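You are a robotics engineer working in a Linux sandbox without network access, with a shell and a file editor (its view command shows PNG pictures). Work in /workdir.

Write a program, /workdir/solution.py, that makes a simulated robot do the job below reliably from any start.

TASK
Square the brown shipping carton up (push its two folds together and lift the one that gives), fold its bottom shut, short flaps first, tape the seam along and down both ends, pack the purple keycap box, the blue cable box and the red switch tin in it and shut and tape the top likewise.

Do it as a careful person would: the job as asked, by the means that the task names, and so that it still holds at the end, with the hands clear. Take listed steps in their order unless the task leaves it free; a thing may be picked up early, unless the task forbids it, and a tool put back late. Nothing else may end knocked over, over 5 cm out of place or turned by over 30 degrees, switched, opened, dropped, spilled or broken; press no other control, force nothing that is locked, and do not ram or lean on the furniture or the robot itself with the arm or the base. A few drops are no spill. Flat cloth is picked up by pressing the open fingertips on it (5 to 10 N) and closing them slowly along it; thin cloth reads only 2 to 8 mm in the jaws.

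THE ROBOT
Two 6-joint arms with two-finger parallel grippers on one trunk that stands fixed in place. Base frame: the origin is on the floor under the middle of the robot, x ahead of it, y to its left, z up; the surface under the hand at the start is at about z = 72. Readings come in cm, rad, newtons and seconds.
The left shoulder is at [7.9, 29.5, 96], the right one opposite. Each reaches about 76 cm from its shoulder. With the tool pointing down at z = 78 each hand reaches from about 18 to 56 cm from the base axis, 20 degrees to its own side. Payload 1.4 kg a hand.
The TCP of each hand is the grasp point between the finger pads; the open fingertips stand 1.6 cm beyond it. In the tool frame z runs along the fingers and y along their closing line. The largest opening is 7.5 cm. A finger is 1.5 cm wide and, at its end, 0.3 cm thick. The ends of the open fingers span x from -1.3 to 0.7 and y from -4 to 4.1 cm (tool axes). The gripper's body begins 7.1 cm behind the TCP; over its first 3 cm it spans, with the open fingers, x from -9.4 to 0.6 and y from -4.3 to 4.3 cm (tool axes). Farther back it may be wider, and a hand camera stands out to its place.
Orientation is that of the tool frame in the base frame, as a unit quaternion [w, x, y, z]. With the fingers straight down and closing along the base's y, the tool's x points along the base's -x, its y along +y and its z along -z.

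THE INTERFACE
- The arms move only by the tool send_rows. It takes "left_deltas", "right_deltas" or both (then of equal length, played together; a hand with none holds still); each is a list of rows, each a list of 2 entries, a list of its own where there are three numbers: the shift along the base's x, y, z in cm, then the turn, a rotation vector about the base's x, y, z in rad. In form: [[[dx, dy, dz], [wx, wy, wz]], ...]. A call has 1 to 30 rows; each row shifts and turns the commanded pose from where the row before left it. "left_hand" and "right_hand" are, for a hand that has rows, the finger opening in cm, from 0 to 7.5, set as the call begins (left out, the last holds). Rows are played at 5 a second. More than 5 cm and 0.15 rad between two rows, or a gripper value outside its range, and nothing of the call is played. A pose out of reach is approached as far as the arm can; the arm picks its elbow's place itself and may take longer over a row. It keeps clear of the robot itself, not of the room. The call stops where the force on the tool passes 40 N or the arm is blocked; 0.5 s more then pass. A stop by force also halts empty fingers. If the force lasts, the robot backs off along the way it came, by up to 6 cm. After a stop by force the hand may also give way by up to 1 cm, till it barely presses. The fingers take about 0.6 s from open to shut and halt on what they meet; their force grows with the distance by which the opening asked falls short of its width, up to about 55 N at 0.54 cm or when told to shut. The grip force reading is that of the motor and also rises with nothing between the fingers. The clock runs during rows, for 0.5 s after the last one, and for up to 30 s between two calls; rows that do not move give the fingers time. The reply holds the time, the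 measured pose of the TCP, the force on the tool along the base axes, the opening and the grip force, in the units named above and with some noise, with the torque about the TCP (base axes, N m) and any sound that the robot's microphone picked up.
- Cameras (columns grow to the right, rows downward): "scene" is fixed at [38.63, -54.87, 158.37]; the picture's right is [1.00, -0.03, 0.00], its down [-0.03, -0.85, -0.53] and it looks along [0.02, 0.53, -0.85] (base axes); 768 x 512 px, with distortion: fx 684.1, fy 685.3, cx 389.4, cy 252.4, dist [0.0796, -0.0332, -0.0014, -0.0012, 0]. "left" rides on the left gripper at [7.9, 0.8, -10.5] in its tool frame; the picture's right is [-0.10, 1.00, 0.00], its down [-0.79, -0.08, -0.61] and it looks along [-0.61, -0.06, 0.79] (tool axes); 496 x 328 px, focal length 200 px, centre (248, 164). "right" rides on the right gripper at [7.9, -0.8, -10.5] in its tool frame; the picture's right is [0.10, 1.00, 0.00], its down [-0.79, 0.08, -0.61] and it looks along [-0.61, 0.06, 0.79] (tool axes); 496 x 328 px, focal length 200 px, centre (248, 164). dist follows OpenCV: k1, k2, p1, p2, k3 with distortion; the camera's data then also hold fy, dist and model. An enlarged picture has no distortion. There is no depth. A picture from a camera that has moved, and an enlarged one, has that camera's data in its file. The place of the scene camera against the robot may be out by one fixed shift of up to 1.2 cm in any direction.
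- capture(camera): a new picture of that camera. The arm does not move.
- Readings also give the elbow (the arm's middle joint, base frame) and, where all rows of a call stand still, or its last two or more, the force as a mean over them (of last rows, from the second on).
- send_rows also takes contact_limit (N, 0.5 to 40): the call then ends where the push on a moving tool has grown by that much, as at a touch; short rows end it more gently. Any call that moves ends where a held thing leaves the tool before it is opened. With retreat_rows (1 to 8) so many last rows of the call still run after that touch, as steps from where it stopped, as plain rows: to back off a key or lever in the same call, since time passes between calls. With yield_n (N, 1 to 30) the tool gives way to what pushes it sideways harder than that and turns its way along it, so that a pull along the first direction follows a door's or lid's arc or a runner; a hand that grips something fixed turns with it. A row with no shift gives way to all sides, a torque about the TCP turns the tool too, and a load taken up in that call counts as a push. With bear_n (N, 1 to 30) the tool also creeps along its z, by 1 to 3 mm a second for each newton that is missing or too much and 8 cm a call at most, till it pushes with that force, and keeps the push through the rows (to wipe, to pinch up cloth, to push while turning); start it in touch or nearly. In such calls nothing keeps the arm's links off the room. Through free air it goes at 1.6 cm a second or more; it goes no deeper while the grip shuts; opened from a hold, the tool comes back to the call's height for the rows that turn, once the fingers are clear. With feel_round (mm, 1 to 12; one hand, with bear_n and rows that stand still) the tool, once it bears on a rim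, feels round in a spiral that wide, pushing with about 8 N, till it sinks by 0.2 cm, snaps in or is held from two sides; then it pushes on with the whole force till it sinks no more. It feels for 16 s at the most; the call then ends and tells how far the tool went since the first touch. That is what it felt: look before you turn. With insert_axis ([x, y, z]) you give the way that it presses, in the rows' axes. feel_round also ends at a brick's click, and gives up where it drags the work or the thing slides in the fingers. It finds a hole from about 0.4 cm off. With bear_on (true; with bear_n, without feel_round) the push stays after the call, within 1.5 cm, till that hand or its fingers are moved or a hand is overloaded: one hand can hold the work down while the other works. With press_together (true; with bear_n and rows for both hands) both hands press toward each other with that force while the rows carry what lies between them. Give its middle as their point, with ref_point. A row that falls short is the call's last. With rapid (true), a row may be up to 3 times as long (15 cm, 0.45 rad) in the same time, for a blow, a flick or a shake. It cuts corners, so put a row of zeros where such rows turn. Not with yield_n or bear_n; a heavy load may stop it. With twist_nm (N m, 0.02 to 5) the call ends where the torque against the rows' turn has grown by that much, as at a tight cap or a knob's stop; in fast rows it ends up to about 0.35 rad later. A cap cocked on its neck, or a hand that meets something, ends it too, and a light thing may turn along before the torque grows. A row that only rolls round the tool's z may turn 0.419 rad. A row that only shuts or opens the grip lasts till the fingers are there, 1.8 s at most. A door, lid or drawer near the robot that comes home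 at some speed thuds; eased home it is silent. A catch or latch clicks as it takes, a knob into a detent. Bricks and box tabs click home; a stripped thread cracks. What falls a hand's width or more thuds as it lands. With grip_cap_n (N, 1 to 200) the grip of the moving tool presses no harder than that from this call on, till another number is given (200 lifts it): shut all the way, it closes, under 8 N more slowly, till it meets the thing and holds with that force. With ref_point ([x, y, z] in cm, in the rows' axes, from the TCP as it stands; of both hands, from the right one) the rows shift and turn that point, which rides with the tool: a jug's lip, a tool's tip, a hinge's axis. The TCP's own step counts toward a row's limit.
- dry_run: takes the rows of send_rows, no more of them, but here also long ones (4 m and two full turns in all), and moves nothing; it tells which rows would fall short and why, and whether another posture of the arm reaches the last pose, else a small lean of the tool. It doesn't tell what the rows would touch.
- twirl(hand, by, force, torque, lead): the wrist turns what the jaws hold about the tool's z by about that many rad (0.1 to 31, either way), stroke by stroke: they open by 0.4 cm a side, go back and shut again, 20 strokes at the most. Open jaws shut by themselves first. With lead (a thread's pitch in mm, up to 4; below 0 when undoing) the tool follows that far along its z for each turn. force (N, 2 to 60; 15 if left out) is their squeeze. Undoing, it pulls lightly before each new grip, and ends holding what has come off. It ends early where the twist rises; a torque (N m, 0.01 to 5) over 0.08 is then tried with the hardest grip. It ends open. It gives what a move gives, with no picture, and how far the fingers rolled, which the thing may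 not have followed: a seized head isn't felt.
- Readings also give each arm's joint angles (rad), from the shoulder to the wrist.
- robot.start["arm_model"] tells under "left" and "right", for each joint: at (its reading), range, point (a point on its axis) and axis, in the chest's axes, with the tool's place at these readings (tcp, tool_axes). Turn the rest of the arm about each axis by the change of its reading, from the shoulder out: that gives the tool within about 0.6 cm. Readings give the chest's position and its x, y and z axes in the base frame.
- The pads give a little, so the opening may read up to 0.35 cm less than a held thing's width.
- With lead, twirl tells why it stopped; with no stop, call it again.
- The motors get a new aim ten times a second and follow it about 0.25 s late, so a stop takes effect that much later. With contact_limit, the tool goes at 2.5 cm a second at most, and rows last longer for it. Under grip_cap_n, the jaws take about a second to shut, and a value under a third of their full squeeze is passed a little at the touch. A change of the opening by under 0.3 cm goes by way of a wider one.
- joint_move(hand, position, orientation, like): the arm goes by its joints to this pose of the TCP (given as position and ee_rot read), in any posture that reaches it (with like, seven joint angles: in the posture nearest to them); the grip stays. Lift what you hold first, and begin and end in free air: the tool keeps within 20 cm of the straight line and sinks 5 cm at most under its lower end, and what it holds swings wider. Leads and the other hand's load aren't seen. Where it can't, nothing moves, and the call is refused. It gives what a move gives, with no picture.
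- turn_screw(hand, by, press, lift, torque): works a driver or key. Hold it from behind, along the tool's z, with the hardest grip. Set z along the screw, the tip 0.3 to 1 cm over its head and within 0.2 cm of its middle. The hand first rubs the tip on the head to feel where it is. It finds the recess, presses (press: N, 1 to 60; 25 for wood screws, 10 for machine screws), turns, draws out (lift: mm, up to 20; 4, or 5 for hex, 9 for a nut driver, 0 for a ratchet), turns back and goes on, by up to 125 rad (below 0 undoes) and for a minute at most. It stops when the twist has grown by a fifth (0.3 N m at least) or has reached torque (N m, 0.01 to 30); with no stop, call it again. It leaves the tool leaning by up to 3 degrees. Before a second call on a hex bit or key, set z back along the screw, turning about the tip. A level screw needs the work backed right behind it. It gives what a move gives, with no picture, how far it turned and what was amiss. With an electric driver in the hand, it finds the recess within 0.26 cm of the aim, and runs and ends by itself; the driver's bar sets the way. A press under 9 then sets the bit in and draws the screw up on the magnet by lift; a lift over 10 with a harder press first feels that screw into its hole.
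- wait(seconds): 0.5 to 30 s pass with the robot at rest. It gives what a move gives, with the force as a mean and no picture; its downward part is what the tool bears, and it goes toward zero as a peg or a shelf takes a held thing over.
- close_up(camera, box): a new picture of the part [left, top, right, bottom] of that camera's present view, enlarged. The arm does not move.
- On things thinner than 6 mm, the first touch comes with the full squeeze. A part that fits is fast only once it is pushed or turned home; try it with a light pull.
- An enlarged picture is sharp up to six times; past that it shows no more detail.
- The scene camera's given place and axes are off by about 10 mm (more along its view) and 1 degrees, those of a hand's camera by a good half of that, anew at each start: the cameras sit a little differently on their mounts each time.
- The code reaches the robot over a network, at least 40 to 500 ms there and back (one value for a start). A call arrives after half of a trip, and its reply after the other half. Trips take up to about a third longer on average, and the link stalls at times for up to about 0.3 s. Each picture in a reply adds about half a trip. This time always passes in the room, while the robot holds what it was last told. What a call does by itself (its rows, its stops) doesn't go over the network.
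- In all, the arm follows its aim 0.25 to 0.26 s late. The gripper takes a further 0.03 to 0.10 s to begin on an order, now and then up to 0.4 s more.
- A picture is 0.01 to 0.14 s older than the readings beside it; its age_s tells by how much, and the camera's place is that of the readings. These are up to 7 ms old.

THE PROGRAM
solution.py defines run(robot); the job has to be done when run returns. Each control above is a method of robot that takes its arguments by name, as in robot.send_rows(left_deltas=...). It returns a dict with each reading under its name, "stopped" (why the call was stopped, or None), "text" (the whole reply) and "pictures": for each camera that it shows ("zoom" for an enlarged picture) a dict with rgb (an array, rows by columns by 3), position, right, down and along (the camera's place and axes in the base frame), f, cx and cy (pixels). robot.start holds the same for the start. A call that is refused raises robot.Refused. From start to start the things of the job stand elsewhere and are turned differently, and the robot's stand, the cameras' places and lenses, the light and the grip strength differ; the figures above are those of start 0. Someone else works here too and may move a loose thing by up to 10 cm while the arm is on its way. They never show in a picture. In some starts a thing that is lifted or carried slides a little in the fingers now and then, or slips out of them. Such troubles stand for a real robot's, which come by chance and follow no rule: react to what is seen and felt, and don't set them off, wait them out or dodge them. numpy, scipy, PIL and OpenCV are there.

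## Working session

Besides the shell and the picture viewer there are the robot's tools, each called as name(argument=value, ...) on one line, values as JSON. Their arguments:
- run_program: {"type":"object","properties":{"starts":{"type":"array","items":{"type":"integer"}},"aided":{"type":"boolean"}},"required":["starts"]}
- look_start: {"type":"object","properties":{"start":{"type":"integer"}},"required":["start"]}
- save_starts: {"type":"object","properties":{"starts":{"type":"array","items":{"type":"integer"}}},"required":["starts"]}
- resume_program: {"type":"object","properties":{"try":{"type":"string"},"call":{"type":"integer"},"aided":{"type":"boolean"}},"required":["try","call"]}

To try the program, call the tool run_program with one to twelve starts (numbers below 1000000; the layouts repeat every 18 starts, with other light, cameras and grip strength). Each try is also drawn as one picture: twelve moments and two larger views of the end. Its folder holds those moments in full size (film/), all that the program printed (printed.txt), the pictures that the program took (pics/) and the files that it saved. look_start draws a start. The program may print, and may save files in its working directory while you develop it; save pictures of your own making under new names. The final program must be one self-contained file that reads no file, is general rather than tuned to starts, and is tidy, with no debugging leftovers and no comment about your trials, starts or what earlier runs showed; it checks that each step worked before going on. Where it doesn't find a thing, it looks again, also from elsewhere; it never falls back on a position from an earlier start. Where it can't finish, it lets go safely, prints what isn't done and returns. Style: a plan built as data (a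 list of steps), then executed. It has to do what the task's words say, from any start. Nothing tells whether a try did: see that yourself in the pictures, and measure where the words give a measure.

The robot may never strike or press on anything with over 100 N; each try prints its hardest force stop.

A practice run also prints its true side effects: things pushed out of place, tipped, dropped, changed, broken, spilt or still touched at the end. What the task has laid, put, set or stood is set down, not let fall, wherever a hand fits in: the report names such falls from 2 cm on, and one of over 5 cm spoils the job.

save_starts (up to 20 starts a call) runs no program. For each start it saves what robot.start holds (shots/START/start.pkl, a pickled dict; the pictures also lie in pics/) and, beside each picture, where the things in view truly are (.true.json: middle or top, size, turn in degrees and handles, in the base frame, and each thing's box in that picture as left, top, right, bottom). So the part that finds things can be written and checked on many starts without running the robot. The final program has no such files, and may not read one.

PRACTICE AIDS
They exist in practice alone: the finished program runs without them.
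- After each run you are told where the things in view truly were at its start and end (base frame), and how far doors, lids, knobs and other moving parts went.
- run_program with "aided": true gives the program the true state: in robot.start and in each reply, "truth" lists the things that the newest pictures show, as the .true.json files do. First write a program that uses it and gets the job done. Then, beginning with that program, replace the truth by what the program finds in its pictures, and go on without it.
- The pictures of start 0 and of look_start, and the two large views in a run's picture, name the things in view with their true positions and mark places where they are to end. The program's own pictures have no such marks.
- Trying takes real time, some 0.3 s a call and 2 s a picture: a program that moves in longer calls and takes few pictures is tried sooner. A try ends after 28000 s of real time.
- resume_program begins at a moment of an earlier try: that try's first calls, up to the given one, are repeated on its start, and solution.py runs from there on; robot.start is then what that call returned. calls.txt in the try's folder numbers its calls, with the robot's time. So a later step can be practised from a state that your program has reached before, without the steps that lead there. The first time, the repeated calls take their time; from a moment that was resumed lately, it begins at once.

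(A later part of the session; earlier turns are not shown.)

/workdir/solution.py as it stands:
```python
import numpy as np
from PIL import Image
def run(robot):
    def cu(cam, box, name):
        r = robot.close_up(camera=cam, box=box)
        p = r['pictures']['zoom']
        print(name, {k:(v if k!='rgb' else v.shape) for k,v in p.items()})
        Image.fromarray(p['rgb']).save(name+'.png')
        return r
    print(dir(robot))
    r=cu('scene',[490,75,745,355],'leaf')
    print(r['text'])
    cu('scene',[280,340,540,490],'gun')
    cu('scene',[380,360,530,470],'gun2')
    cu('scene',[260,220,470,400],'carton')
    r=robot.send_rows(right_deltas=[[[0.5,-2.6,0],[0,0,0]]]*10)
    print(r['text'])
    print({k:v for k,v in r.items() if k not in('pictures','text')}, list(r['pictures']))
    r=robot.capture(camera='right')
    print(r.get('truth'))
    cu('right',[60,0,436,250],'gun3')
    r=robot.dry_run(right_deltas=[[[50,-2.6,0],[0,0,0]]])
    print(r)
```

View /workdir/runs/003_start1/leaf.png

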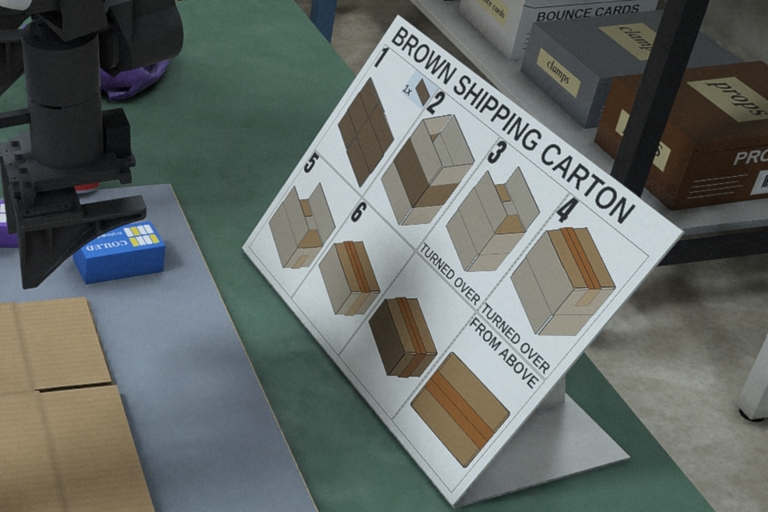

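View /workdir/runs/003_start1/gun.png

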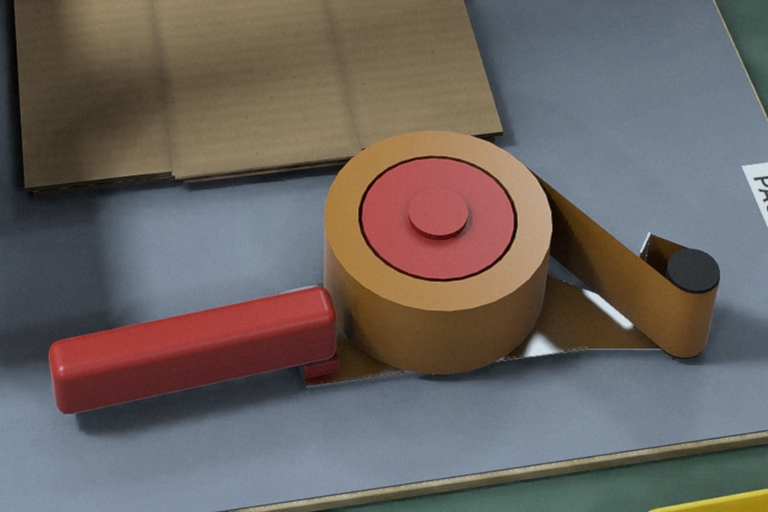

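View /workdir/runs/003_start1/gun3.png

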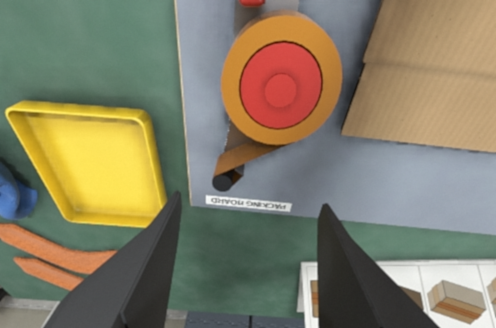

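View /workdir/runs/003_start1/film.png

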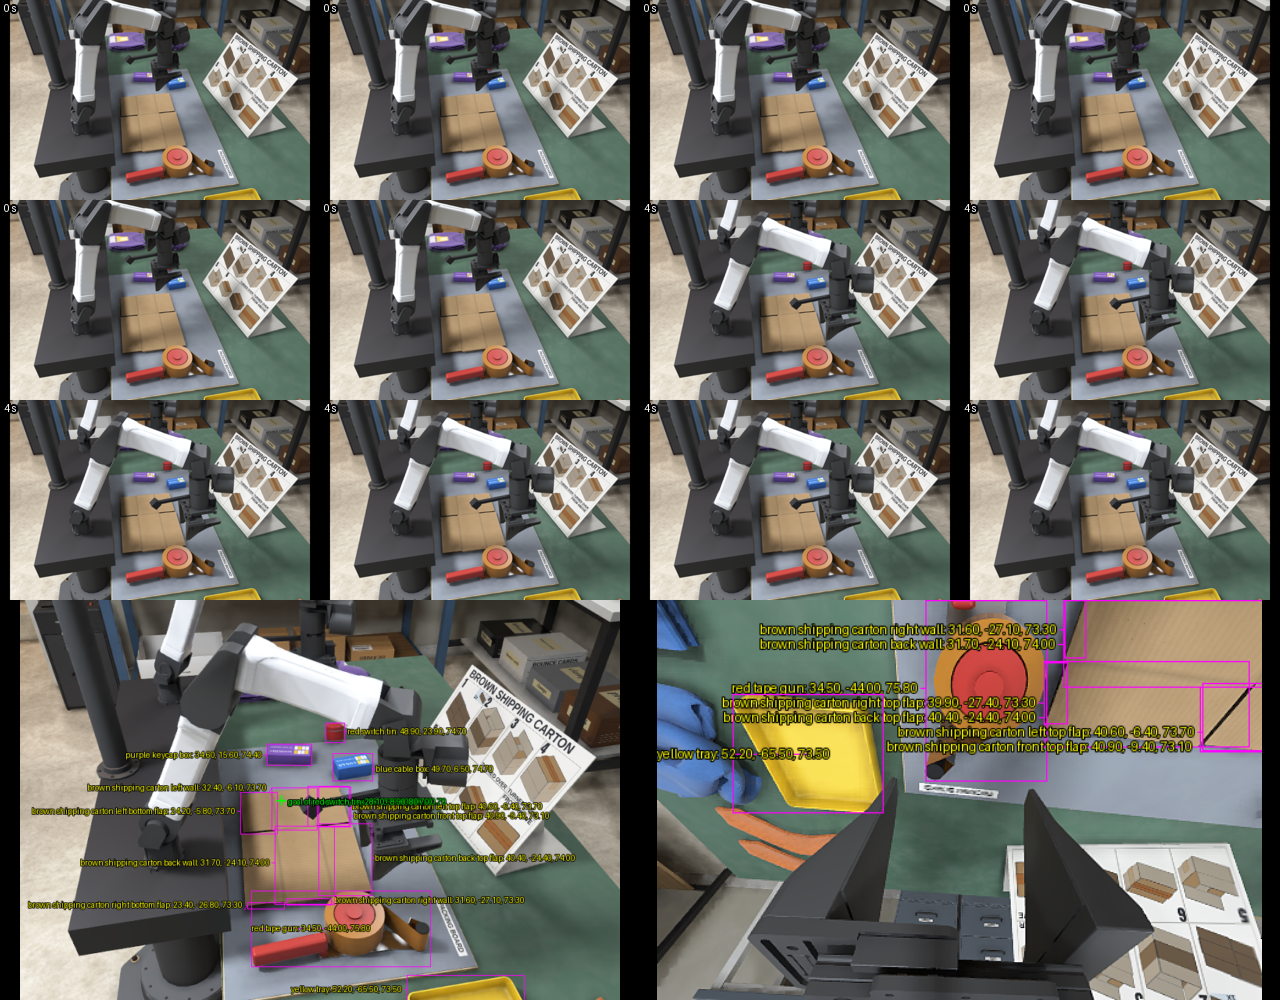

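View /workdir/runs/003_start1/carton.png

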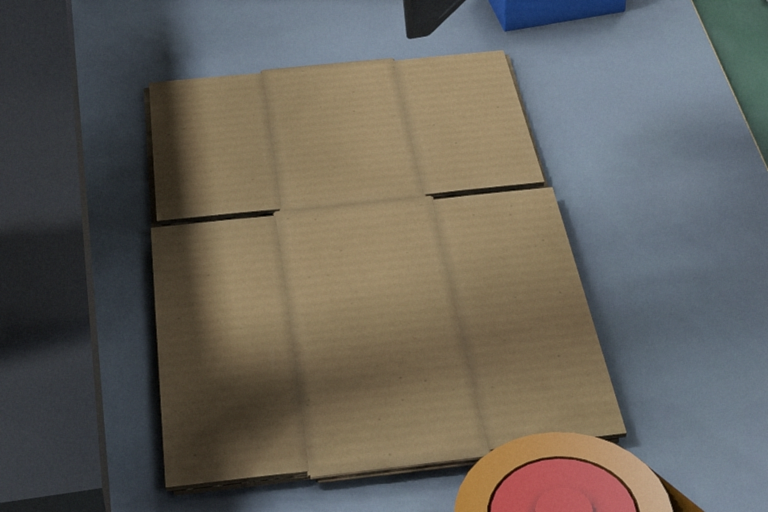

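```bash
mkdir -p /workdir/dev && cd /workdir/dev && cat > kin0.py <<'E'
import pickle, numpy as np
from scipy.spatial.transform import Rotation as Rot
np.set_printoptions(precision=3,suppress=True,linewidth=150)
for s in [0,2,7]:
  d=pickle.load(open(f'../shots/{s}/start.pkl','rb'))
  for side in ['left','right']:
    m=d['arm_model'][side]
    q0=np.array(m['at']); P=np.array(m['point']); A=np.array(m['axis'])
    q=np.array([0,0,0,np.pi/2,0,np.pi/2,0])
    R=np.eye(3); t=np.zeros(3)
    out=[]
    for i in range(7):
        if i==2: continue
        out.append(np.r_[R@P[i]+t,R@A[i]])
        Ri=Rot.from_rotvec(A[i]/np.linalg.norm(A[i])*(q[i]-q0[i])).as_matrix()
        t=t+R@(P[i]-Ri@P[i]); R=R@Ri
    if s==0: print(np.array(out))
    print(s,side,R@np.array(m['tcp'])+t); print((R@np.array(m['tool_axes']).T).ravel())
E
python3 kin0.py; which gcc g++ cc; python3 -c "import scipy,cv2,numpy;print(scipy.__version__,cv2.__version__,numpy.__version__)"; python3 -c "import matplotlib"
```

```text
[[ 6.    30.    -4.09   0.     0.    -1.   ]
 [ 7.999 29.996 -0.     0.     1.     0.   ]
 [ 7.997 29.998 26.398  0.     1.     0.   ]
 [32.499 29.991 32.396  0.     1.     0.   ]
 [39.891 29.997 36.346 -0.     0.     1.   ]
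 [43.429 29.996 32.401 -1.     0.     0.   ]]
0 left [56.528 29.999 27.995]
[ 0.  0.  1.  0.  1. -0. -1.  0. -0.]
[[  6.    -30.     -4.09    0.      0.      1.   ]
 [  8.004 -29.997   0.      0.      1.      0.   ]
 [  8.004 -29.999  26.396   0.      1.     -0.   ]
 [ 32.499 -29.997  32.4     0.      1.     -0.   ]
 [ 39.896 -30.008  36.349   0.     -0.     -1.   ]
 [ 43.429 -30.     32.395   1.     -0.     -0.   ]]
0 right [ 56.533 -29.994  27.995]
[ 0.  0.  1.  0.  1. -0. -1.  0. -0.]
2 left [56.536 30.005 28.002]
[ 0. -0.  1. -0.  1.  0. -1.  0.  0.]
2 right [ 56.533 -29.996  27.996]
[-0. -0.  1. -0.  1.  0. -1. -0.  0.]
7 left [56.529 29.995 27.993]
[-0.  0.  1. -0.  1. -0. -1. -0. -0.]
7 right [ 56.529 -30.008  27.995]
[ 0.  0.  1. -0.  1. -0. -1. -0.  0.]
1.16.1 4.12.0 2.3.5which: no gcc in (/usr/local/sbin:/usr/local/bin:/usr/sbin:/usr/bin:/sbin:/bin)
which: no g++ in (/usr/local/sbin:/usr/local/bin:/usr/sbin:/usr/bin:/sbin:/bin)
which: no cc in (/usr/local/sbin:/usr/local/bin:/usr/sbin:/usr/bin:/sbin:/bin)
Traceback (most recent call last):
  File "<string>", line 1, in <module>
    import matplotlib
ModuleNotFoundError: No module named 'matplotlib'
```

```bash
cd /workdir/dev && cat > lib.py <<'E'
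import numpy as np, cv2, pickle, json
from PIL import Image
from scipy.spatial.transform import Rotation as Rot
np.set_printoptions(precision=2,suppress=True,linewidth=170)
A=lambda *v: np.array(v,float)
D=np.deg2rad
X,Y,Z=np.eye(3)
SIDES=('left','right')
SG={'left':1,'right':-1}
def rot(axis,deg): 
    axis=np.array(axis,float); return Rot.from_rotvec(axis/np.linalg.norm(axis)*D(deg)).as_matrix()
def rv(R): return Rot.from_matrix(R).as_rotvec()
def vr(v): return Rot.from_rotvec(v).as_matrix()
def quat(q): return Rot.from_quat([q[1],q[2],q[3],q[0]]).as_matrix()
def unit(v): v=np.array(v,float); return v/np.linalg.norm(v)
def frame(z,x=None,y=None):
    z=unit(z)
    if x is not None:
        x=unit(np.array(x,float)-z*np.dot(x,z)); y=np.cross(z,x)
    else:
        y=unit(np.array(y,float)-z*np.dot(y,z)); x=np.cross(y,z)
    return np.column_stack([x,y,z])
DOWN=np.diag([-1.,1,-1])
R0=np.array([[0,0,1.],[0,1,0],[-1,0,0]])
LO=A(-2.583,-1.536,0.035,-1.536,-1.536,-2.059); HI=A(2.583,2.059,3.054,1.536,1.536,2.059)
def ik(side,p,R):
    """angles: yaw, shoulder, elbow, pitch, wrist yaw (about 0), roll; geometric signs"""
    W=p-16.63*R[:,2]-4.4*R[:,0]-A(6,30*SG[side],96)
    q1=np.arctan2(W[1],W[0]); r=np.hypot(W[0],W[1])
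    M=rot(Z,-np.rad2deg(q1))@R@R0.T
    psi=np.arcsin(np.clip(M[1,0],-1,1)); th=np.arctan2(-M[2,0],M[0,0]); phi=np.arctan2(-M[1,2],M[1,1])
    if th<-2: th+=2*np.pi
    a=r-2-7.4*np.cos(th); b=W[2]+7.4*np.sin(th)
    L1=26.4;L2=np.hypot(24.5,6);d=np.hypot(a,b)
    c=(d*d-L1*L1-L2*L2)/(2*L1*L2)
    e=np.arccos(np.clip(c,-1,1))
    q2=np.arctan2(a,b)-np.arctan2(L2*np.sin(e),L1+L2*np.cos(e))
    q4=e+np.arctan2(6,24.5)
    q=A(q1,q2,q4,th+np.pi/2-q2-q4,psi,phi)
    margin=min((q-LO).min(),(HI-q).min(),(L1+L2-d)/10)
    return q,margin
def fk(side,q):
    o=A(6,30*SG[side],96); R=vr(Z*q[0]); s=o+R@A(2,0,0); R=R@vr(Y*q[1]); e=s+R@A(0,0,26.4)
    R=R@vr(Y*(q[2]-np.pi/2)); Rf=R; w=e+R@A(24.5,0,6); R=R@vr(Y*q[3]); Rw=R; W=w+R@A(7.4,0,0)
    R=R@vr(Z*q[4])@vr(X*q[5])@R0
    return dict(s=s,e=e,w=w,W=W,p=W+16.63*R[:,2]+4.4*R[:,0],R=R,Rf=Rf,Rw=Rw)
def lerp(a,b,t):
    return a[0]+(b[0]-a[0])*t, vr(rv(b[1]@a[1].T)*t)@a[1]
class Bot:
    def __init__(s,robot):
        s.robot=robot; s.r=robot.start; s.n=0; s.T={}; s.note(s.r)
        s.cmd={h:s.pose(h) for h in SIDES}; s.k=0
    def note(s,r):
        if 'left_position' in r: s.r=r
        if 'truth' in r:
            s.fresh=set()
            for t in r['truth']:
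                n=t['name'].replace('brown shipping carton','c'); s.T[n]=t; s.fresh.add(n)
        return r
    def call(s,name,**k):
        s.n+=1
        return s.note(getattr(s.robot,name)(**k))
    def pose(s,h):
        if h+'_position' not in s.r: s.call('wait',seconds=0.5)
        return np.array(s.r[h+'_position']),quat(s.r[h+'_ee_rot'])
    def force(s,h): return np.array(s.r[h+'_wrist_force'])
    def play(s,paths,grip=None,**opt):
        n=len(next(iter(paths.values())))
        for i in range(0,n,30):
            k=dict(opt)
            for h,path in paths.items():
                rows=[]
                for p,R in path[i:i+30]:
                    rows.append([list(map(float,p-s.cmd[h][0])),list(map(float,rv(R@s.cmd[h][1].T)))]); s.cmd[h]=(np.array(p,float),R)
                k[h+'_deltas']=rows
                if grip and h in grip and i==0: k[h+'_hand']=grip[h]
            r=s.call('send_rows',**k)
            extra=[l for l in r['text'].split('\n') if not l.startswith(('clock','left_','right_','chest','left joints allow','right joints allow'))]
            if extra: print('  [%d]'%s.n,' | '.join(extra)[:400])
            if r['stopped']:
                for h in paths: s.cmd[h]=s.pose(h)
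                return r
        return r
    def move(s,left=None,right=None,v=2.5,w=0.12,grip=None,hold=0,**opt):
        """each: pose or list of poses (way points, in step for both hands)"""
        g={h:(x if isinstance(x,list) else [x]) for h,x in zip(SIDES,(left,right)) if x is not None}
        for h in (grip or {}): g.setdefault(h,[s.cmd[h]])
        m=max(len(x) for x in g.values())
        cur=dict(s.cmd); paths={h:[] for h in g}
        for i in range(m):
            nx={h:x[min(i,len(x)-1)] for h,x in g.items()}
            nx={h:(np.array(x[0],float),x[1]) for h,x in nx.items()}
            n=max(max(np.linalg.norm(nx[h][0]-cur[h][0])/v,np.linalg.norm(rv(nx[h][1]@cur[h][1].T))/w) for h in g)
            n=max(1,int(np.ceil(n-1e-6)))
            for h in g:
                paths[h]+=[lerp(cur[h],nx[h],(j+1)/n) for j in range(n)]; cur[h]=nx[h]
        for h in g:
            paths[h]+=[paths[h][-1]]*hold
            mg=[ik(h,*x)[1] for x in paths[h]]
            if min(mg)<0: j=int(np.argmin(mg)); print('  !IK',h,j,len(mg),paths[h][j][0],ik(h,*paths[h][j]))
        return s.play(paths,grip,**opt)
    def by(s,h,d,R=None):
        return s.cmd[h][0]+np.array(d,float),(s.cmd[h][1] if R is None else R@s.cmd[h][1])
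    def grip(s,hold=3,opt={},**g): return s.move(grip=g,hold=hold,**opt)
    def pic(s,cam,name=None,box=None):
        r=s.call('capture',camera=cam) if box is None else s.call('close_up',camera=cam,box=[int(b) for b in box])
        p=r['pictures'][cam if box is None else 'zoom']
        if name:
            s.k+=1; Image.fromarray(p['rgb']).save('v%02d_%s.png'%(s.k,name))
            pickle.dump(dict(pic=p,r={k:v for k,v in s.r.items() if k!='pictures'},T=s.T),open('v%02d_%s.pkl'%(s.k,name),'wb'))
        return p
    def view(s,name,at,size=50):
        if not hasattr(s,'scene'):
            s.scene=s.robot.start.get('pictures',{}).get('scene') or s.pic('scene')
        c=s.scene; d=np.array(at)-c['position']; z=d@c['along']
        u=c['cx']+c['f']*(d@c['right'])/z; v=c['cy']+c['f']*(d@c['down'])/z; h=min(c['f']*size/z/2,383)
        u=np.clip(u,h,768-h); v=np.clip(v,h*2/3,512-h*2/3)
        return s.pic('scene',name,[u-h,v-h*2/3,u+h,v+h*2/3])
    def st(s,tag='',hs=SIDES):
        for h in ([hs] if isinstance(hs,str) else hs):
            p,R=s.pose(h)
            print('#%d'%s.n,tag,h[0].upper(),p,'err',p-s.cmd[h][0],np.rad2deg(rv(R@s.cmd[h][1].T)).round(1),'F',s.force(h),'gap',s.r[h+'_finger_gap'],s.r[h+'_grasp_force'])
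    def ct(s,tag=''):
        T=s.T; o=[]
        f=lambda n:'' if n in s.fresh else '?'
        if 'c' in T: o.append('c%s %s yaw %s tilt %s'%(f('c'),T['c']['centre'],T['c']['yaw'],T['c']['tilt']))
        g=lambda n:('%d%s'%(T[n]['now'],f(n)) if n in T else '-')
        o.append('walls '+' '.join(g('c %s wall'%w) for w in('left','right','back')))
        for e in('bottom','top'): o.append(e[0]+':LRFB '+' '.join(g('c %s %s flap'%(w,e)) for w in('left','right','front','back')))
        print('#%d'%s.n,tag,' | '.join(o))
E
cat > mk.sh <<'E'
#!/bin/bash
cd /workdir/dev; cat lib.py "$@" > ../solution.py
E
chmod +x mk.sh
cat > sheet.py <<'E'
import sys,glob,os,numpy as np
from PIL import Image,ImageDraw
# usage: sheet.py [rundir|last] [cols] [width] [pattern]
d=sys.argv[1] if len(sys.argv)>1 else 'last'
if d=='last': d=sorted(glob.glob('/workdir/runs/*'),key=lambda x:int(os.path.basename(x).split('_')[0]))[-1]
elif not os.path.isdir(d): d=glob.glob('/workdir/runs/%03d_*'%int(d))[0]
cols=int(sys.argv[2]) if len(sys.argv)>2 else 3
w=int(sys.argv[3]) if len(sys.argv)>3 else 512
pats=sys.argv[4:] or ['v*.png']
fs=[f for p in pats for f in sorted(glob.glob(d+'/'+p))]
h=w*2//3; rows=(len(fs)+cols-1)//cols
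m=Image.new('RGB',(cols*w,rows*h))
for i,f in enumerate(fs):
    im=Image.open(f).convert('RGB').resize((w,h),Image.LANCZOS)
    a=np.asarray(im)/255.; im=Image.fromarray((a**0.8*255).astype('uint8'))
    ImageDraw.Draw(im).text((3,3),os.path.basename(f)[:-4],fill=(255,255,0))
    m.paste(im,(i%cols*w,i//cols*h))
m.save('/workdir/tmp/s.png'); print(d,len(fs))
E
cat > e1.py <<'E'
def run(robot):
    b=Bot(robot)
    c=robot.start['pictures']['scene']
    b.move(left=(A(30,35,100),DOWN)); b.st()
    # hand seen side-on by the scene camera
    P=A(50,-25,105); al=unit(P-c['position'])
    R=frame(np.cross(al,Z),y=al)
    b.move(right=(P,R)); b.st('side','right'); b.view('side',P-R[:,2]*9-R[:,0]*2,38)
    b.move(right=b.by('right',[0,0,0]),hold=3); b.st('zero','right')
    b.move(right=b.by('right',[0,0,0]),hold=3); b.st('zero','right')
    b.view('side2',P-R[:,2]*3-R[:,0]*4,18)
    R=frame(np.cross(al,Z),x=al)
    b.move(right=(P,R)); b.st('back','right'); b.view('back',P-R[:,2]*6-R[:,0]*2,24)
    b.grip(right=0); b.st('shut','right'); b.view('back_shut',P-R[:,2]*6-R[:,0]*2,24)
    b.pic('right','own_shut')
    b.grip(right=7.5)
    b.move(right=(A(36,-45,100),DOWN)); b.st('down','right'); b.pic('right','gun0')
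    for i in range(3):
        b.move(right=b.by('right',[0,0,-0.3]),hold=2); b.st('small','right')
    for i in range(3):
        b.move(right=b.by('right',[0,0.3,0]),hold=2); b.st('small','right')
    b.move(right=(A(44,-45,83),DOWN)); b.st('down','right'); b.pic('right','gun1',[170,60,326,200])
    b.move(right=(A(50,-45,82),rot(Y,20)@DOWN)); b.st('down','right'); b.pic('right','gun2',[140,0,356,170])
    b.move(right=(A(47,-41,80),rot(Z,-90)@rot(Y,-20)@DOWN)); b.st('down','right'); b.pic('right','gun3')
E
./mk.sh e1.py
```

```text
(no output)
```

run_program(starts=[1], aided=true)

```text
start 1: the program ran to its end; ended at 36 s after 26 calls; force stops 0; side effects: none; picture: runs/004_start1/film.png
truly, at the start (base frame, cm): brown shipping carton middle [32.3, -9.1, 73.1], turned -92.0 degrees; purple keycap box middle [34.6, 15.6, 74.4], turned 166.0 degrees; brown shipping carton inside top [28.1, -8.9, 80.7], turned -92.0 degrees; blue cable box middle [49.7, 6.5, 74.7], turned -175.0 degrees; red switch tin middle [48.9, 23.9, 74.7], turned 150.0 degrees; brown shipping carton back wall middle [31.7, -24.1, 74.0], turned to 178.0 degrees (shut 90.0, open 0.0); packing board middle [37.0, -15.3, 72.4], turned -92.0 degrees; brown shipping carton back top flap middle [40.4, -24.4, 74.0], turned to 0.0 degrees (shut 90.0, open 0.0); brown shipping carton right wall middle [31.6, -27.1, 73.3], turned to 2.0 degrees (shut 90.0, open 0.0); brown shipping carton front top flap middle [40.9, -9.4, 73.1], turned to 0.0 degrees (shut 90.0, open 0.0); brown shipping carton left wall middle [32.4, -6.1, 73.7], turned to 2.0 degrees (shut 90.0, open 0.0); brown shipping carton back bottom flap middle [23.1, -23.7, 74.0], turned to 0.0 degrees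 (shut 90.0, open 0.0); brown shipping carton left top flap middle [40.6, -6.4, 73.7], turned to 0.0 degrees (shut 90.0, open 0.0); brown shipping carton right bottom flap middle [23.4, -26.8, 73.3], turned to -0.0 degrees (shut 90.0, open 0.0); brown shipping carton front bottom flap middle [23.7, -8.8, 73.1], turned to 0.0 degrees (shut 90.0, open 0.0); brown shipping carton left bottom flap middle [24.2, -5.8, 73.7], turned to 0.0 degrees (shut 90.0, open 0.0)
truly, at the end (base frame, cm): brown shipping carton middle [32.3, -9.1, 73.1], turned -92.0 degrees; purple keycap box middle [34.6, 15.6, 74.4], turned 166.0 degrees; brown shipping carton inside top [28.1, -8.9, 80.7], turned -92.0 degrees; blue cable box middle [49.7, 6.5, 74.7], turned -175.0 degrees; red switch tin middle [48.9, 23.9, 74.7], turned 150.0 degrees; red tape gun middle [34.5, -44.0, 75.8], turned 3.0 degrees; brown shipping carton back top flap middle [40.4, -24.4, 74.0], turned to 0.0 degrees (shut 90.0, open 0.0); brown shipping carton right wall middle [31.6, -27.1, 73.3], turned to 2.0 degrees (shut 90.0, open 0.0); brown shipping carton back wall middle [31.7, -24.1, 74.0], turned to 178.0 degrees (shut 90.0, open 0.0); brown shipping carton right bottom flap middle [23.4, -26.8, 73.3], turned to -0.0 degrees (shut 90.0, open 0.0); yellow tray middle [52.2, -65.5, 73.5], turned -90.0 degrees; brown shipping carton back bottom flap middle [23.1, -23.7, 74.0], turned to 0.0 degrees (shut 90.0, open 0.0); packing board middle [37.0, -15.3, 72.4], turned -92.0 degrees; brown shipping carton front top flap middle [40.9, -9.4, 73.1], turned to 0.0 degrees (shut 90.0, open 0.0); brown shipping carton left top flap middle [40.6, -6.4, 73.7], turned to 0.0 degrees (shut 90.0, open 0.0); brown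 shipping carton left wall middle [32.4, -6.1, 73.7], turned to 2.0 degrees (shut 90.0, open 0.0)
truly, parts that move: brown shipping carton back wall turns from 90 (shut) to 0 (open) degrees: 178 at the start, 178 to 178 on the way, 178 at the end; brown shipping carton back top flap turns from 90 (shut) to 0 (open) degrees: 0 at the start, 0 to 0 on the way, 0 at the end; brown shipping carton right wall turns from 90 (shut) to 0 (open) degrees: 2 at the start, 2 to 2 on the way, 2 at the end; brown shipping carton front top flap turns from 90 (shut) to 0 (open) degrees: 0 at the start, 0 to 0 on the way, 0 at the end; brown shipping carton left wall turns from 90 (shut) to 0 (open) degrees: 2 at the start, 2 to 2 on the way, 2 at the end; brown shipping carton back bottom flap turns from 90 (shut) to 0 (open) degrees: 0 at the start, 0 to 0 on the way, 0 at the end; brown shipping carton left top flap turns from 90 (shut) to 0 (open) degrees: 0 at the start, 0 to 0 on the way, 0 at the end; brown shipping carton right bottom flap turns from 90 (shut) to 0 (open) degrees: -0 at the start, -0 to -0 on the way, -0 at the end
#1  L [30.43 34.77 99.7 ] err [ 0.43 -0.23 -0.3 ] [-0.1 -0.2  1.5] F [2.2 0.5 0.9] gap 7.49 0.0
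#1  R [ 34.86 -18.13  94.22] err [0.01 0.   0.  ] [0. 0. 0.] F [ 0.8 -0.7 -0.6] gap 7.49 0.2
#2 side R [ 49.68 -24.64 104.29] err [-0.32  0.36 -0.71] [0.8 3.  0.4] F [-0.1  0.3  2.1] gap 7.49 0.0
#4 zero R [ 49.98 -24.66 105.63] err [-0.02  0.34  0.63] [ 0.5 -0.4  0.5] F [0.  0.3 2. ] gap 7.49 0.1
#5 zero R [ 49.98 -24.67 105.61] err [-0.02  0.33  0.61] [ 0.5 -0.4  0.5] F [0.5 0.6 1.9] gap 7.49 0.0
#7 back R [ 50.15 -25.08 104.55] err [ 0.15 -0.08 -0.45] [-2.7  1.9 -0.6] F [1.6 2.3 0.5] gap 7.49 0.0
#9 shut R [ 50.19 -24.9  104.85] err [ 0.19  0.1  -0.15] [-0.5  0.6 -0.2] F [2.4 1.4 0.5] gap 0.0 43.4
#13 down R [ 36.46 -44.31 100.19] err [0.46 0.69 0.19] [ 1.1 -2.1 -1.4] F [-3.8  2.  -2.8] gap 7.49 0.2
#15 small R [ 35.91 -44.52 100.33] err [-0.09  0.48  0.63] [ 0.7 -0.5 -0.3] F [-2.6  1.7 -1.3] gap 7.49 0.1
#16 small R [ 36.12 -44.6  100.3 ] err [0.12 0.4  0.9 ] [ 0.5 -1.  -0.3] F [0.9 0.1 1.3] gap 7.49 0.1
#17 small R [ 36.14 -44.61  99.98] err [0.14 0.39 0.88] [ 0.5 -1.  -0.3] F [0.7 0.  1.5] gap 7.49 0.0
#18 small R [ 36.14 -44.51  99.87] err [0.14 0.19 0.77] [ 0.5 -0.9 -0.2] F [ 1.2 -0.5  2.5] gap 7.49 0.1
#19 small R [ 36.11 -44.42  99.69] err [ 0.11 -0.02  0.59] [ 0.6 -0.6 -0.1] F [ 1.5 -0.8  2. ] gap 7.49 0.0
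#20 small R [ 36.13 -44.14  99.51] err [ 0.13 -0.04  0.41] [ 0.7 -0.5  0. ] F [ 1.2 -0.7  2.3] gap 7.49 0.1
#21 down R [ 43.12 -44.62  83.41] err [-0.88  0.38  0.41] [1.3 1.3 0. ] F [-5.1  0.7 -1.7] gap 7.49 0.0
  !IK right 2 3 [ 50. -45.  82.] (array([-0.27,  1.45,  0.24,  1.79, -0.09, -0.26]), np.float64(-0.514438083861581))
  [23] right hand out of reach, approached as far as the arm can: row 2 (row 2: joint 4 at its end (1 is at the shoulder); short by 0.9 cm and 0.052 rad)
#23 down R [ 47.77 -44.9   82.84] err [-2.23  0.1   0.84] [  0.6 -11.4   0.4] F [-7.5  1.8  0.2] gap 7.49 0.2
  !IK right 0 15 [ 49.8  -44.73  81.87] (array([-0.28,  1.44,  0.24,  1.76, -0.09, -0.16]), np.float64(-0.4267085607244347))
#25 down R [ 43.71 -40.6   79.82] err [-3.29  0.4  -0.18] [-7.8  2.3  2.7] F [ 4.  -1.3 -1.1] gap 7.49 0.1
```

```bash
cd /workdir/dev && python3 sheet.py last 3 640
```

```text
/workdir/runs/004_start1 9
```

View /workdir/tmp/s.png

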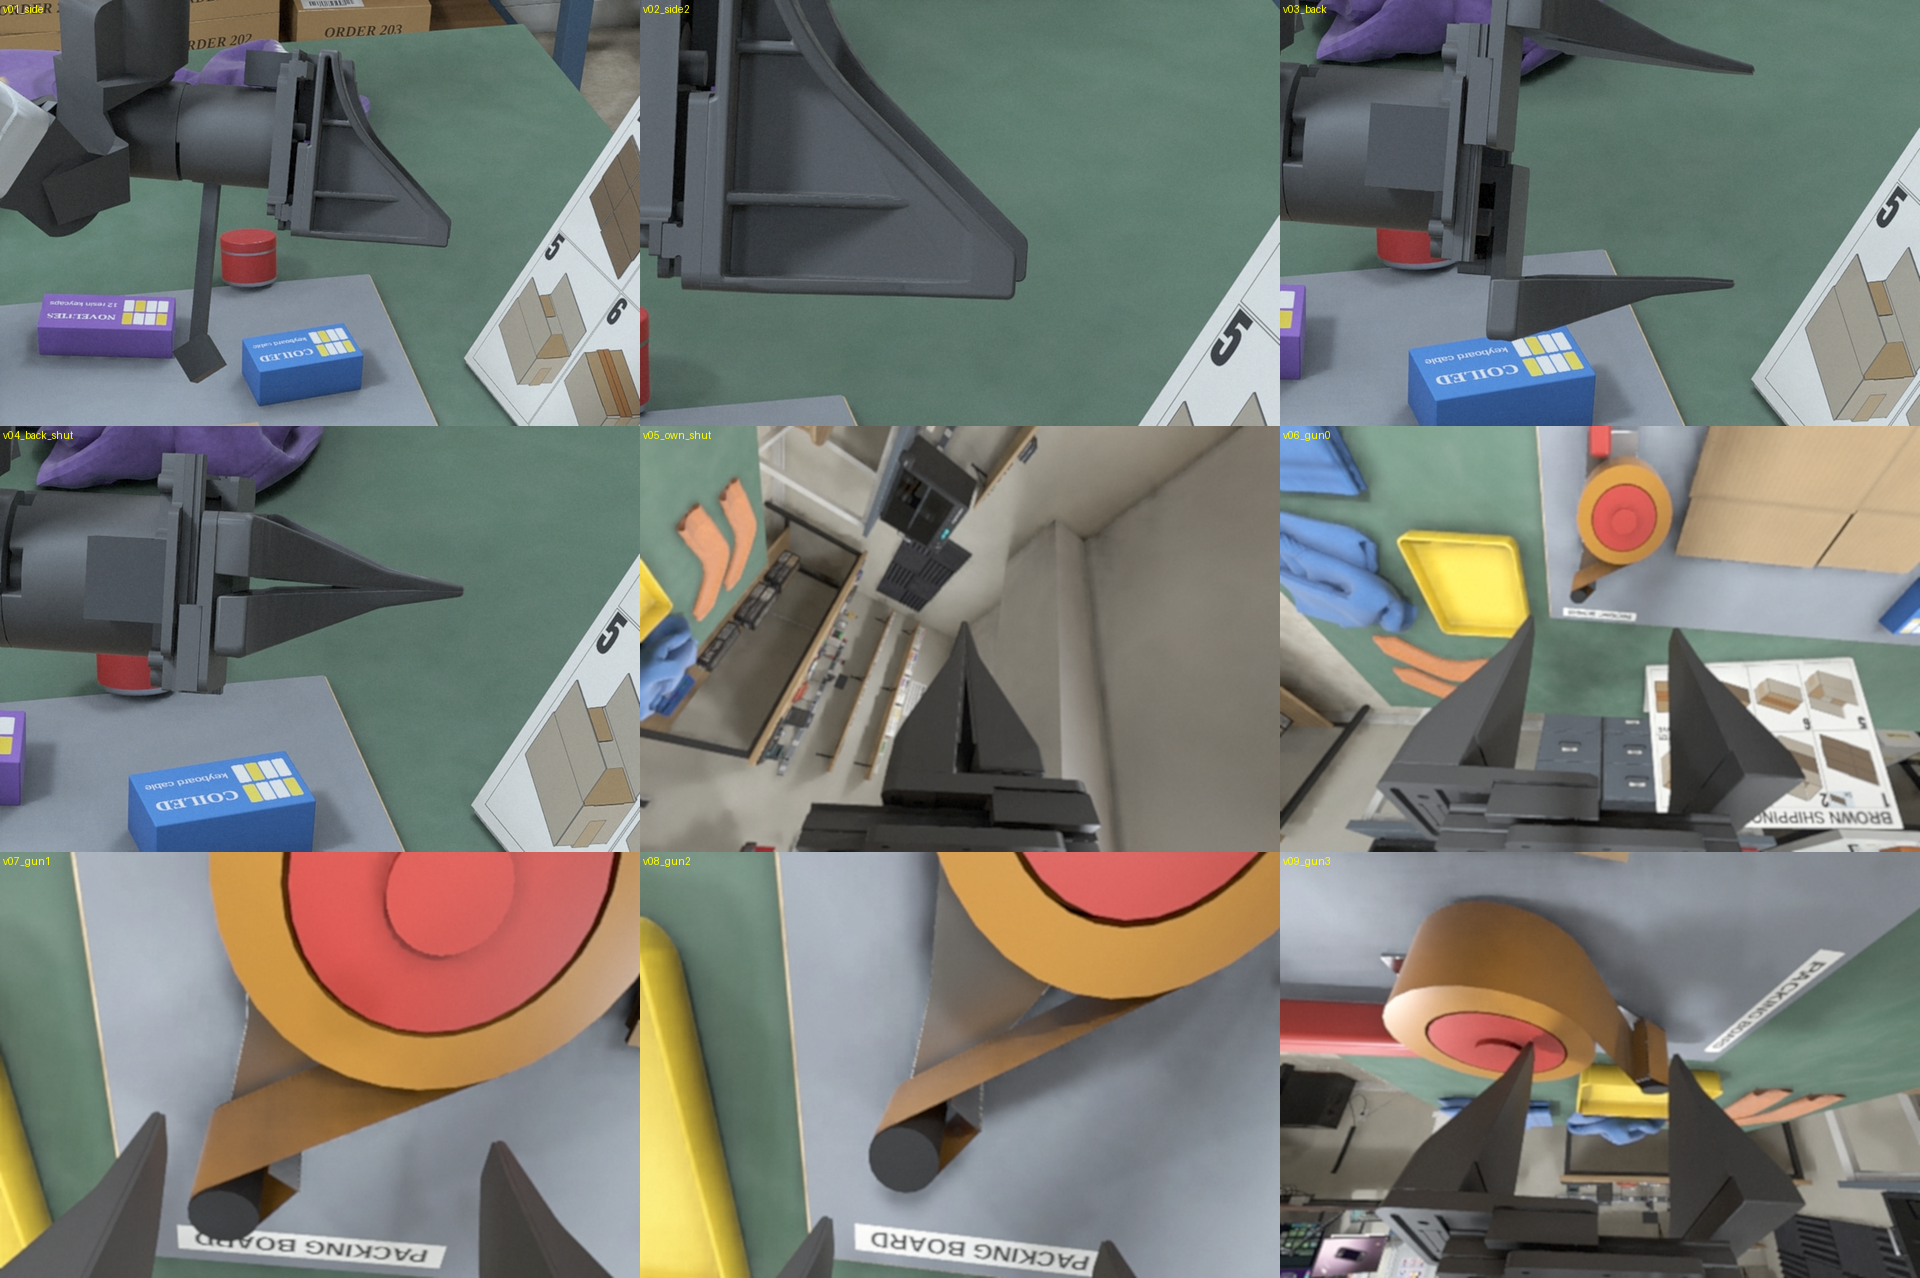

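```bash
cd /workdir/dev && cat > camu.py <<'E'
import numpy as np, json, cv2, pickle
from PIL import Image
def load(path):
    if path.endswith('.pkl'): return pickle.load(open(path,'rb'))['pic']
    c=json.load(open(path[:-4]+'.json')); c={k:(np.array(v) if isinstance(v,list) else v) for k,v in c.items()}
    c['rgb']=np.asarray(Image.open(path).convert('RGB')); return c
def proj(c,P):
    d=np.asarray(P,float)-c['position']; z=d@c['along']; x=d@c['right']/z; y=d@c['down']/z
    if c.get('dist') is not None:
        k1,k2,p1,p2,k3=c['dist']; r=x*x+y*y; s=1+k1*r+k2*r*r+k3*r**3
        x,y=x*s+2*p1*x*y+p2*(r+2*x*x), y*s+p1*(r+2*y*y)+2*p2*x*y
    return np.stack([c['cx']+c['f']*x,c['cy']+c.get('fy',c['f'])*y],-1)
def ray(c,u,v):
    x=(u-c['cx'])/c['f']; y=(v-c['cy'])/c.get('fy',c['f'])
    if c.get('dist') is not None:
        x,y=cv2.undistortPoints(np.array([[[x,y]]],float),np.eye(3),np.array(c['dist'],float))[0,0]
    return c['along']+x*c['right']+y*c['down']
def hit(c,u,v,z):
    d=ray(c,u,v); return c['position']+d*(z-c['position'][2])/d[2]
def ortho(c,o,ex,ey,w,h,res):
    xs=(np.arange(int(w*res))/res-w/2); ys=-(np.arange(int(h*res))/res-h/2)
    P=np.array(o)+xs[None,:,None]*np.array(ex)+ys[:,None,None]*np.array(ey)
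    uv=proj(c,P).astype('float32')
    return cv2.remap(c['rgb'],uv[...,0],uv[...,1],cv2.INTER_CUBIC)
def grid(im,res,step=1):
    im=im.copy(); h,w=im.shape[:2]; o=im.copy()
    for i in range(-40,41,step):
        col=(255,255,0) if i%5==0 else (255,255,255)
        cv2.line(o,(int(w/2+i*res),0),(int(w/2+i*res),h),col,1); cv2.line(o,(0,int(h/2+i*res)),(w,int(h/2+i*res)),col,1)
    return cv2.addWeighted(im,0.7,o,0.3,0)
E
cat > t.py <<'E'
from camu import *
c=load('../runs/003_start1/pics/002_zoom.png')
a=np.deg2rad(3); ex=[np.cos(a),np.sin(a),0]; ey=[-np.sin(a),np.cos(a),0]
def loc(u,v,z): p=hit(c,u,v,z)-[34.5,-44,0]; return np.round([p@ex,p@ey],2)
for n,u,v,z in [('hub',438,211,78.7),('rollL',325,215,78.3),('rollR',551,222,78.3),('roller',692,269,78.3),('rollerL',666,269,78.3),('rollerR',718,269,78.3),('blade',649,234,78.2),('hA',50,345,77.1),('hB',52,370,77.1),('hC',328,286,77.1),('hD',336,320,77.1),('plate0',305,386,73.1),('plate1',285,291,73.1)]: print(n,loc(u,v,z))
im=grid(ortho(c,[34.5,-44,78.3],ex,ey,36,20,30),30)
d=pickle.load(open('../runs/004_start1/v02_side2.pkl','rb'));c2=d['pic']
from lib import quat
R=quat(d['r']['right_ee_rot']);p=np.array(d['r']['right_position'])
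c1=load('../runs/004_start1/v01_side.pkl')
im2=grid(ortho(c1,p-10*R[:,2],R[:,2],-R[:,0],36,28,30),30)
Image.fromarray(np.vstack([im,im2])).save('../tmp/s.png')
E
python3 t.py
```

```text
hub [2.61 1.82]
rollL [-2.67  3.25]
rollR [7.83 0.15]
roller [13.38 -4.14]
rollerL [12.19 -3.84]
rollerR [14.58 -4.44]
blade [12.21 -1.63]
hA [-16.67  -0.04]
hB [-16.78  -1.41]
hC [-3.34  0.02]
hD [-3.46 -1.95]
plate0 [-5.09 -2.42]
plate1 [-4.74  3.19]
```

View /workdir/tmp/s.png

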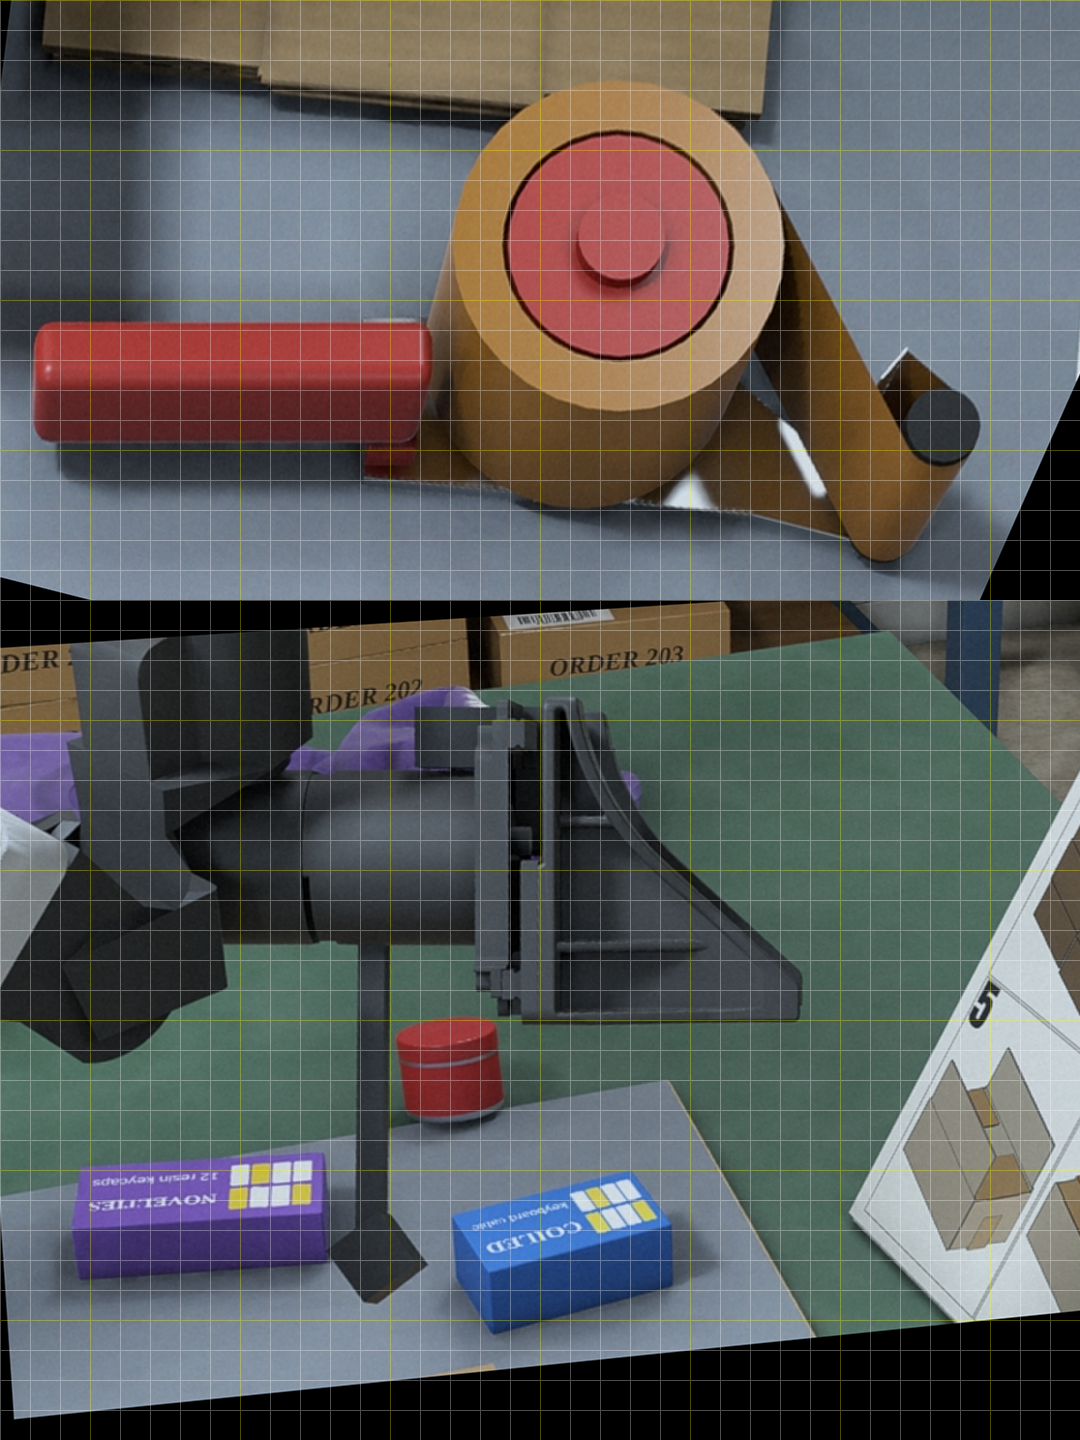

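```bash
cd /workdir/dev
cat > e2.py <<'E'
def run(robot):
    b=Bot(robot)
    c=b.T['c']; o=A(*c['centre'][:2],72.9); Rz=rot(Z,c['yaw']); ex,ey=Rz[:,0],Rz[:,1]
    def tip(p,R): return (p-1.6*R[:,2],R)
    base=rot(Z,c['yaw']+90)@DOWN
    RL=rot(ey,-35)@base; RR=rot(ey,15)@base
    print(RL[:,2],RR[:,2])
    # drag it to the left first
    pl=o-ex*5; pr=o+ex*18
    b.move(left=tip(pl+Z*5,base),right=tip(pr+Z*5,base),grip=dict(left=0,right=0),hold=2); b.st('above')
    for i in range(3):
        z=[1.2,0.4,-0.4][i]
        b.move(left=tip(pl+Z*z,base),right=tip(pr+Z*z,base),v=1,hold=2); b.st('down')
    d=-ex*5+ey*2
    b.move(left=b.by('left',d),right=b.by('right',d),v=1,hold=2); b.st('drag'); b.ct()
    b.view('drag',o+ex*7,70)
    b.move(left=b.by('left',Z*6),right=b.by('right',Z*6))
    c=b.T['c']; o=A(*c['centre'][:2],72.9); Rz=rot(Z,c['yaw']); ex,ey=Rz[:,0],Rz[:,1]
    L=o-ex*10.5; Rr=o+ex*25.6
    RR=rot(ey,25)@base
    b.move(left=tip(L-ex*2+Z*4,RL),right=tip(Rr+ex*1.5+Z*4,RR))
    b.move(left=tip(L-ex*2+Z*0,RL),right=tip(Rr+ex*1.5+Z*0,RR),v=1,hold=2); b.st('side')
    b.view('side',o+ex*7,70)
    for k in [0,0.7,1.4]:
        b.move(left=tip(L+ex*k+Z*0,RL),right=tip(Rr-ex*k+Z*0.1,RR),v=.5,hold=2); b.st('push'); b.ct()
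    b.view('push',o+ex*7,70)
    for th in [10,20,35]:
        p=o+ex*10.5+14.0*(ex*np.cos(D(th))+Z*np.sin(D(th)))-Z*1
        b.move(right=tip(p,RR),v=.7,hold=2); b.st('lift'); b.ct()
    b.view('lift',o+ex*7,70)
E
./mk.sh e2.py
```

```text
(no output)
```

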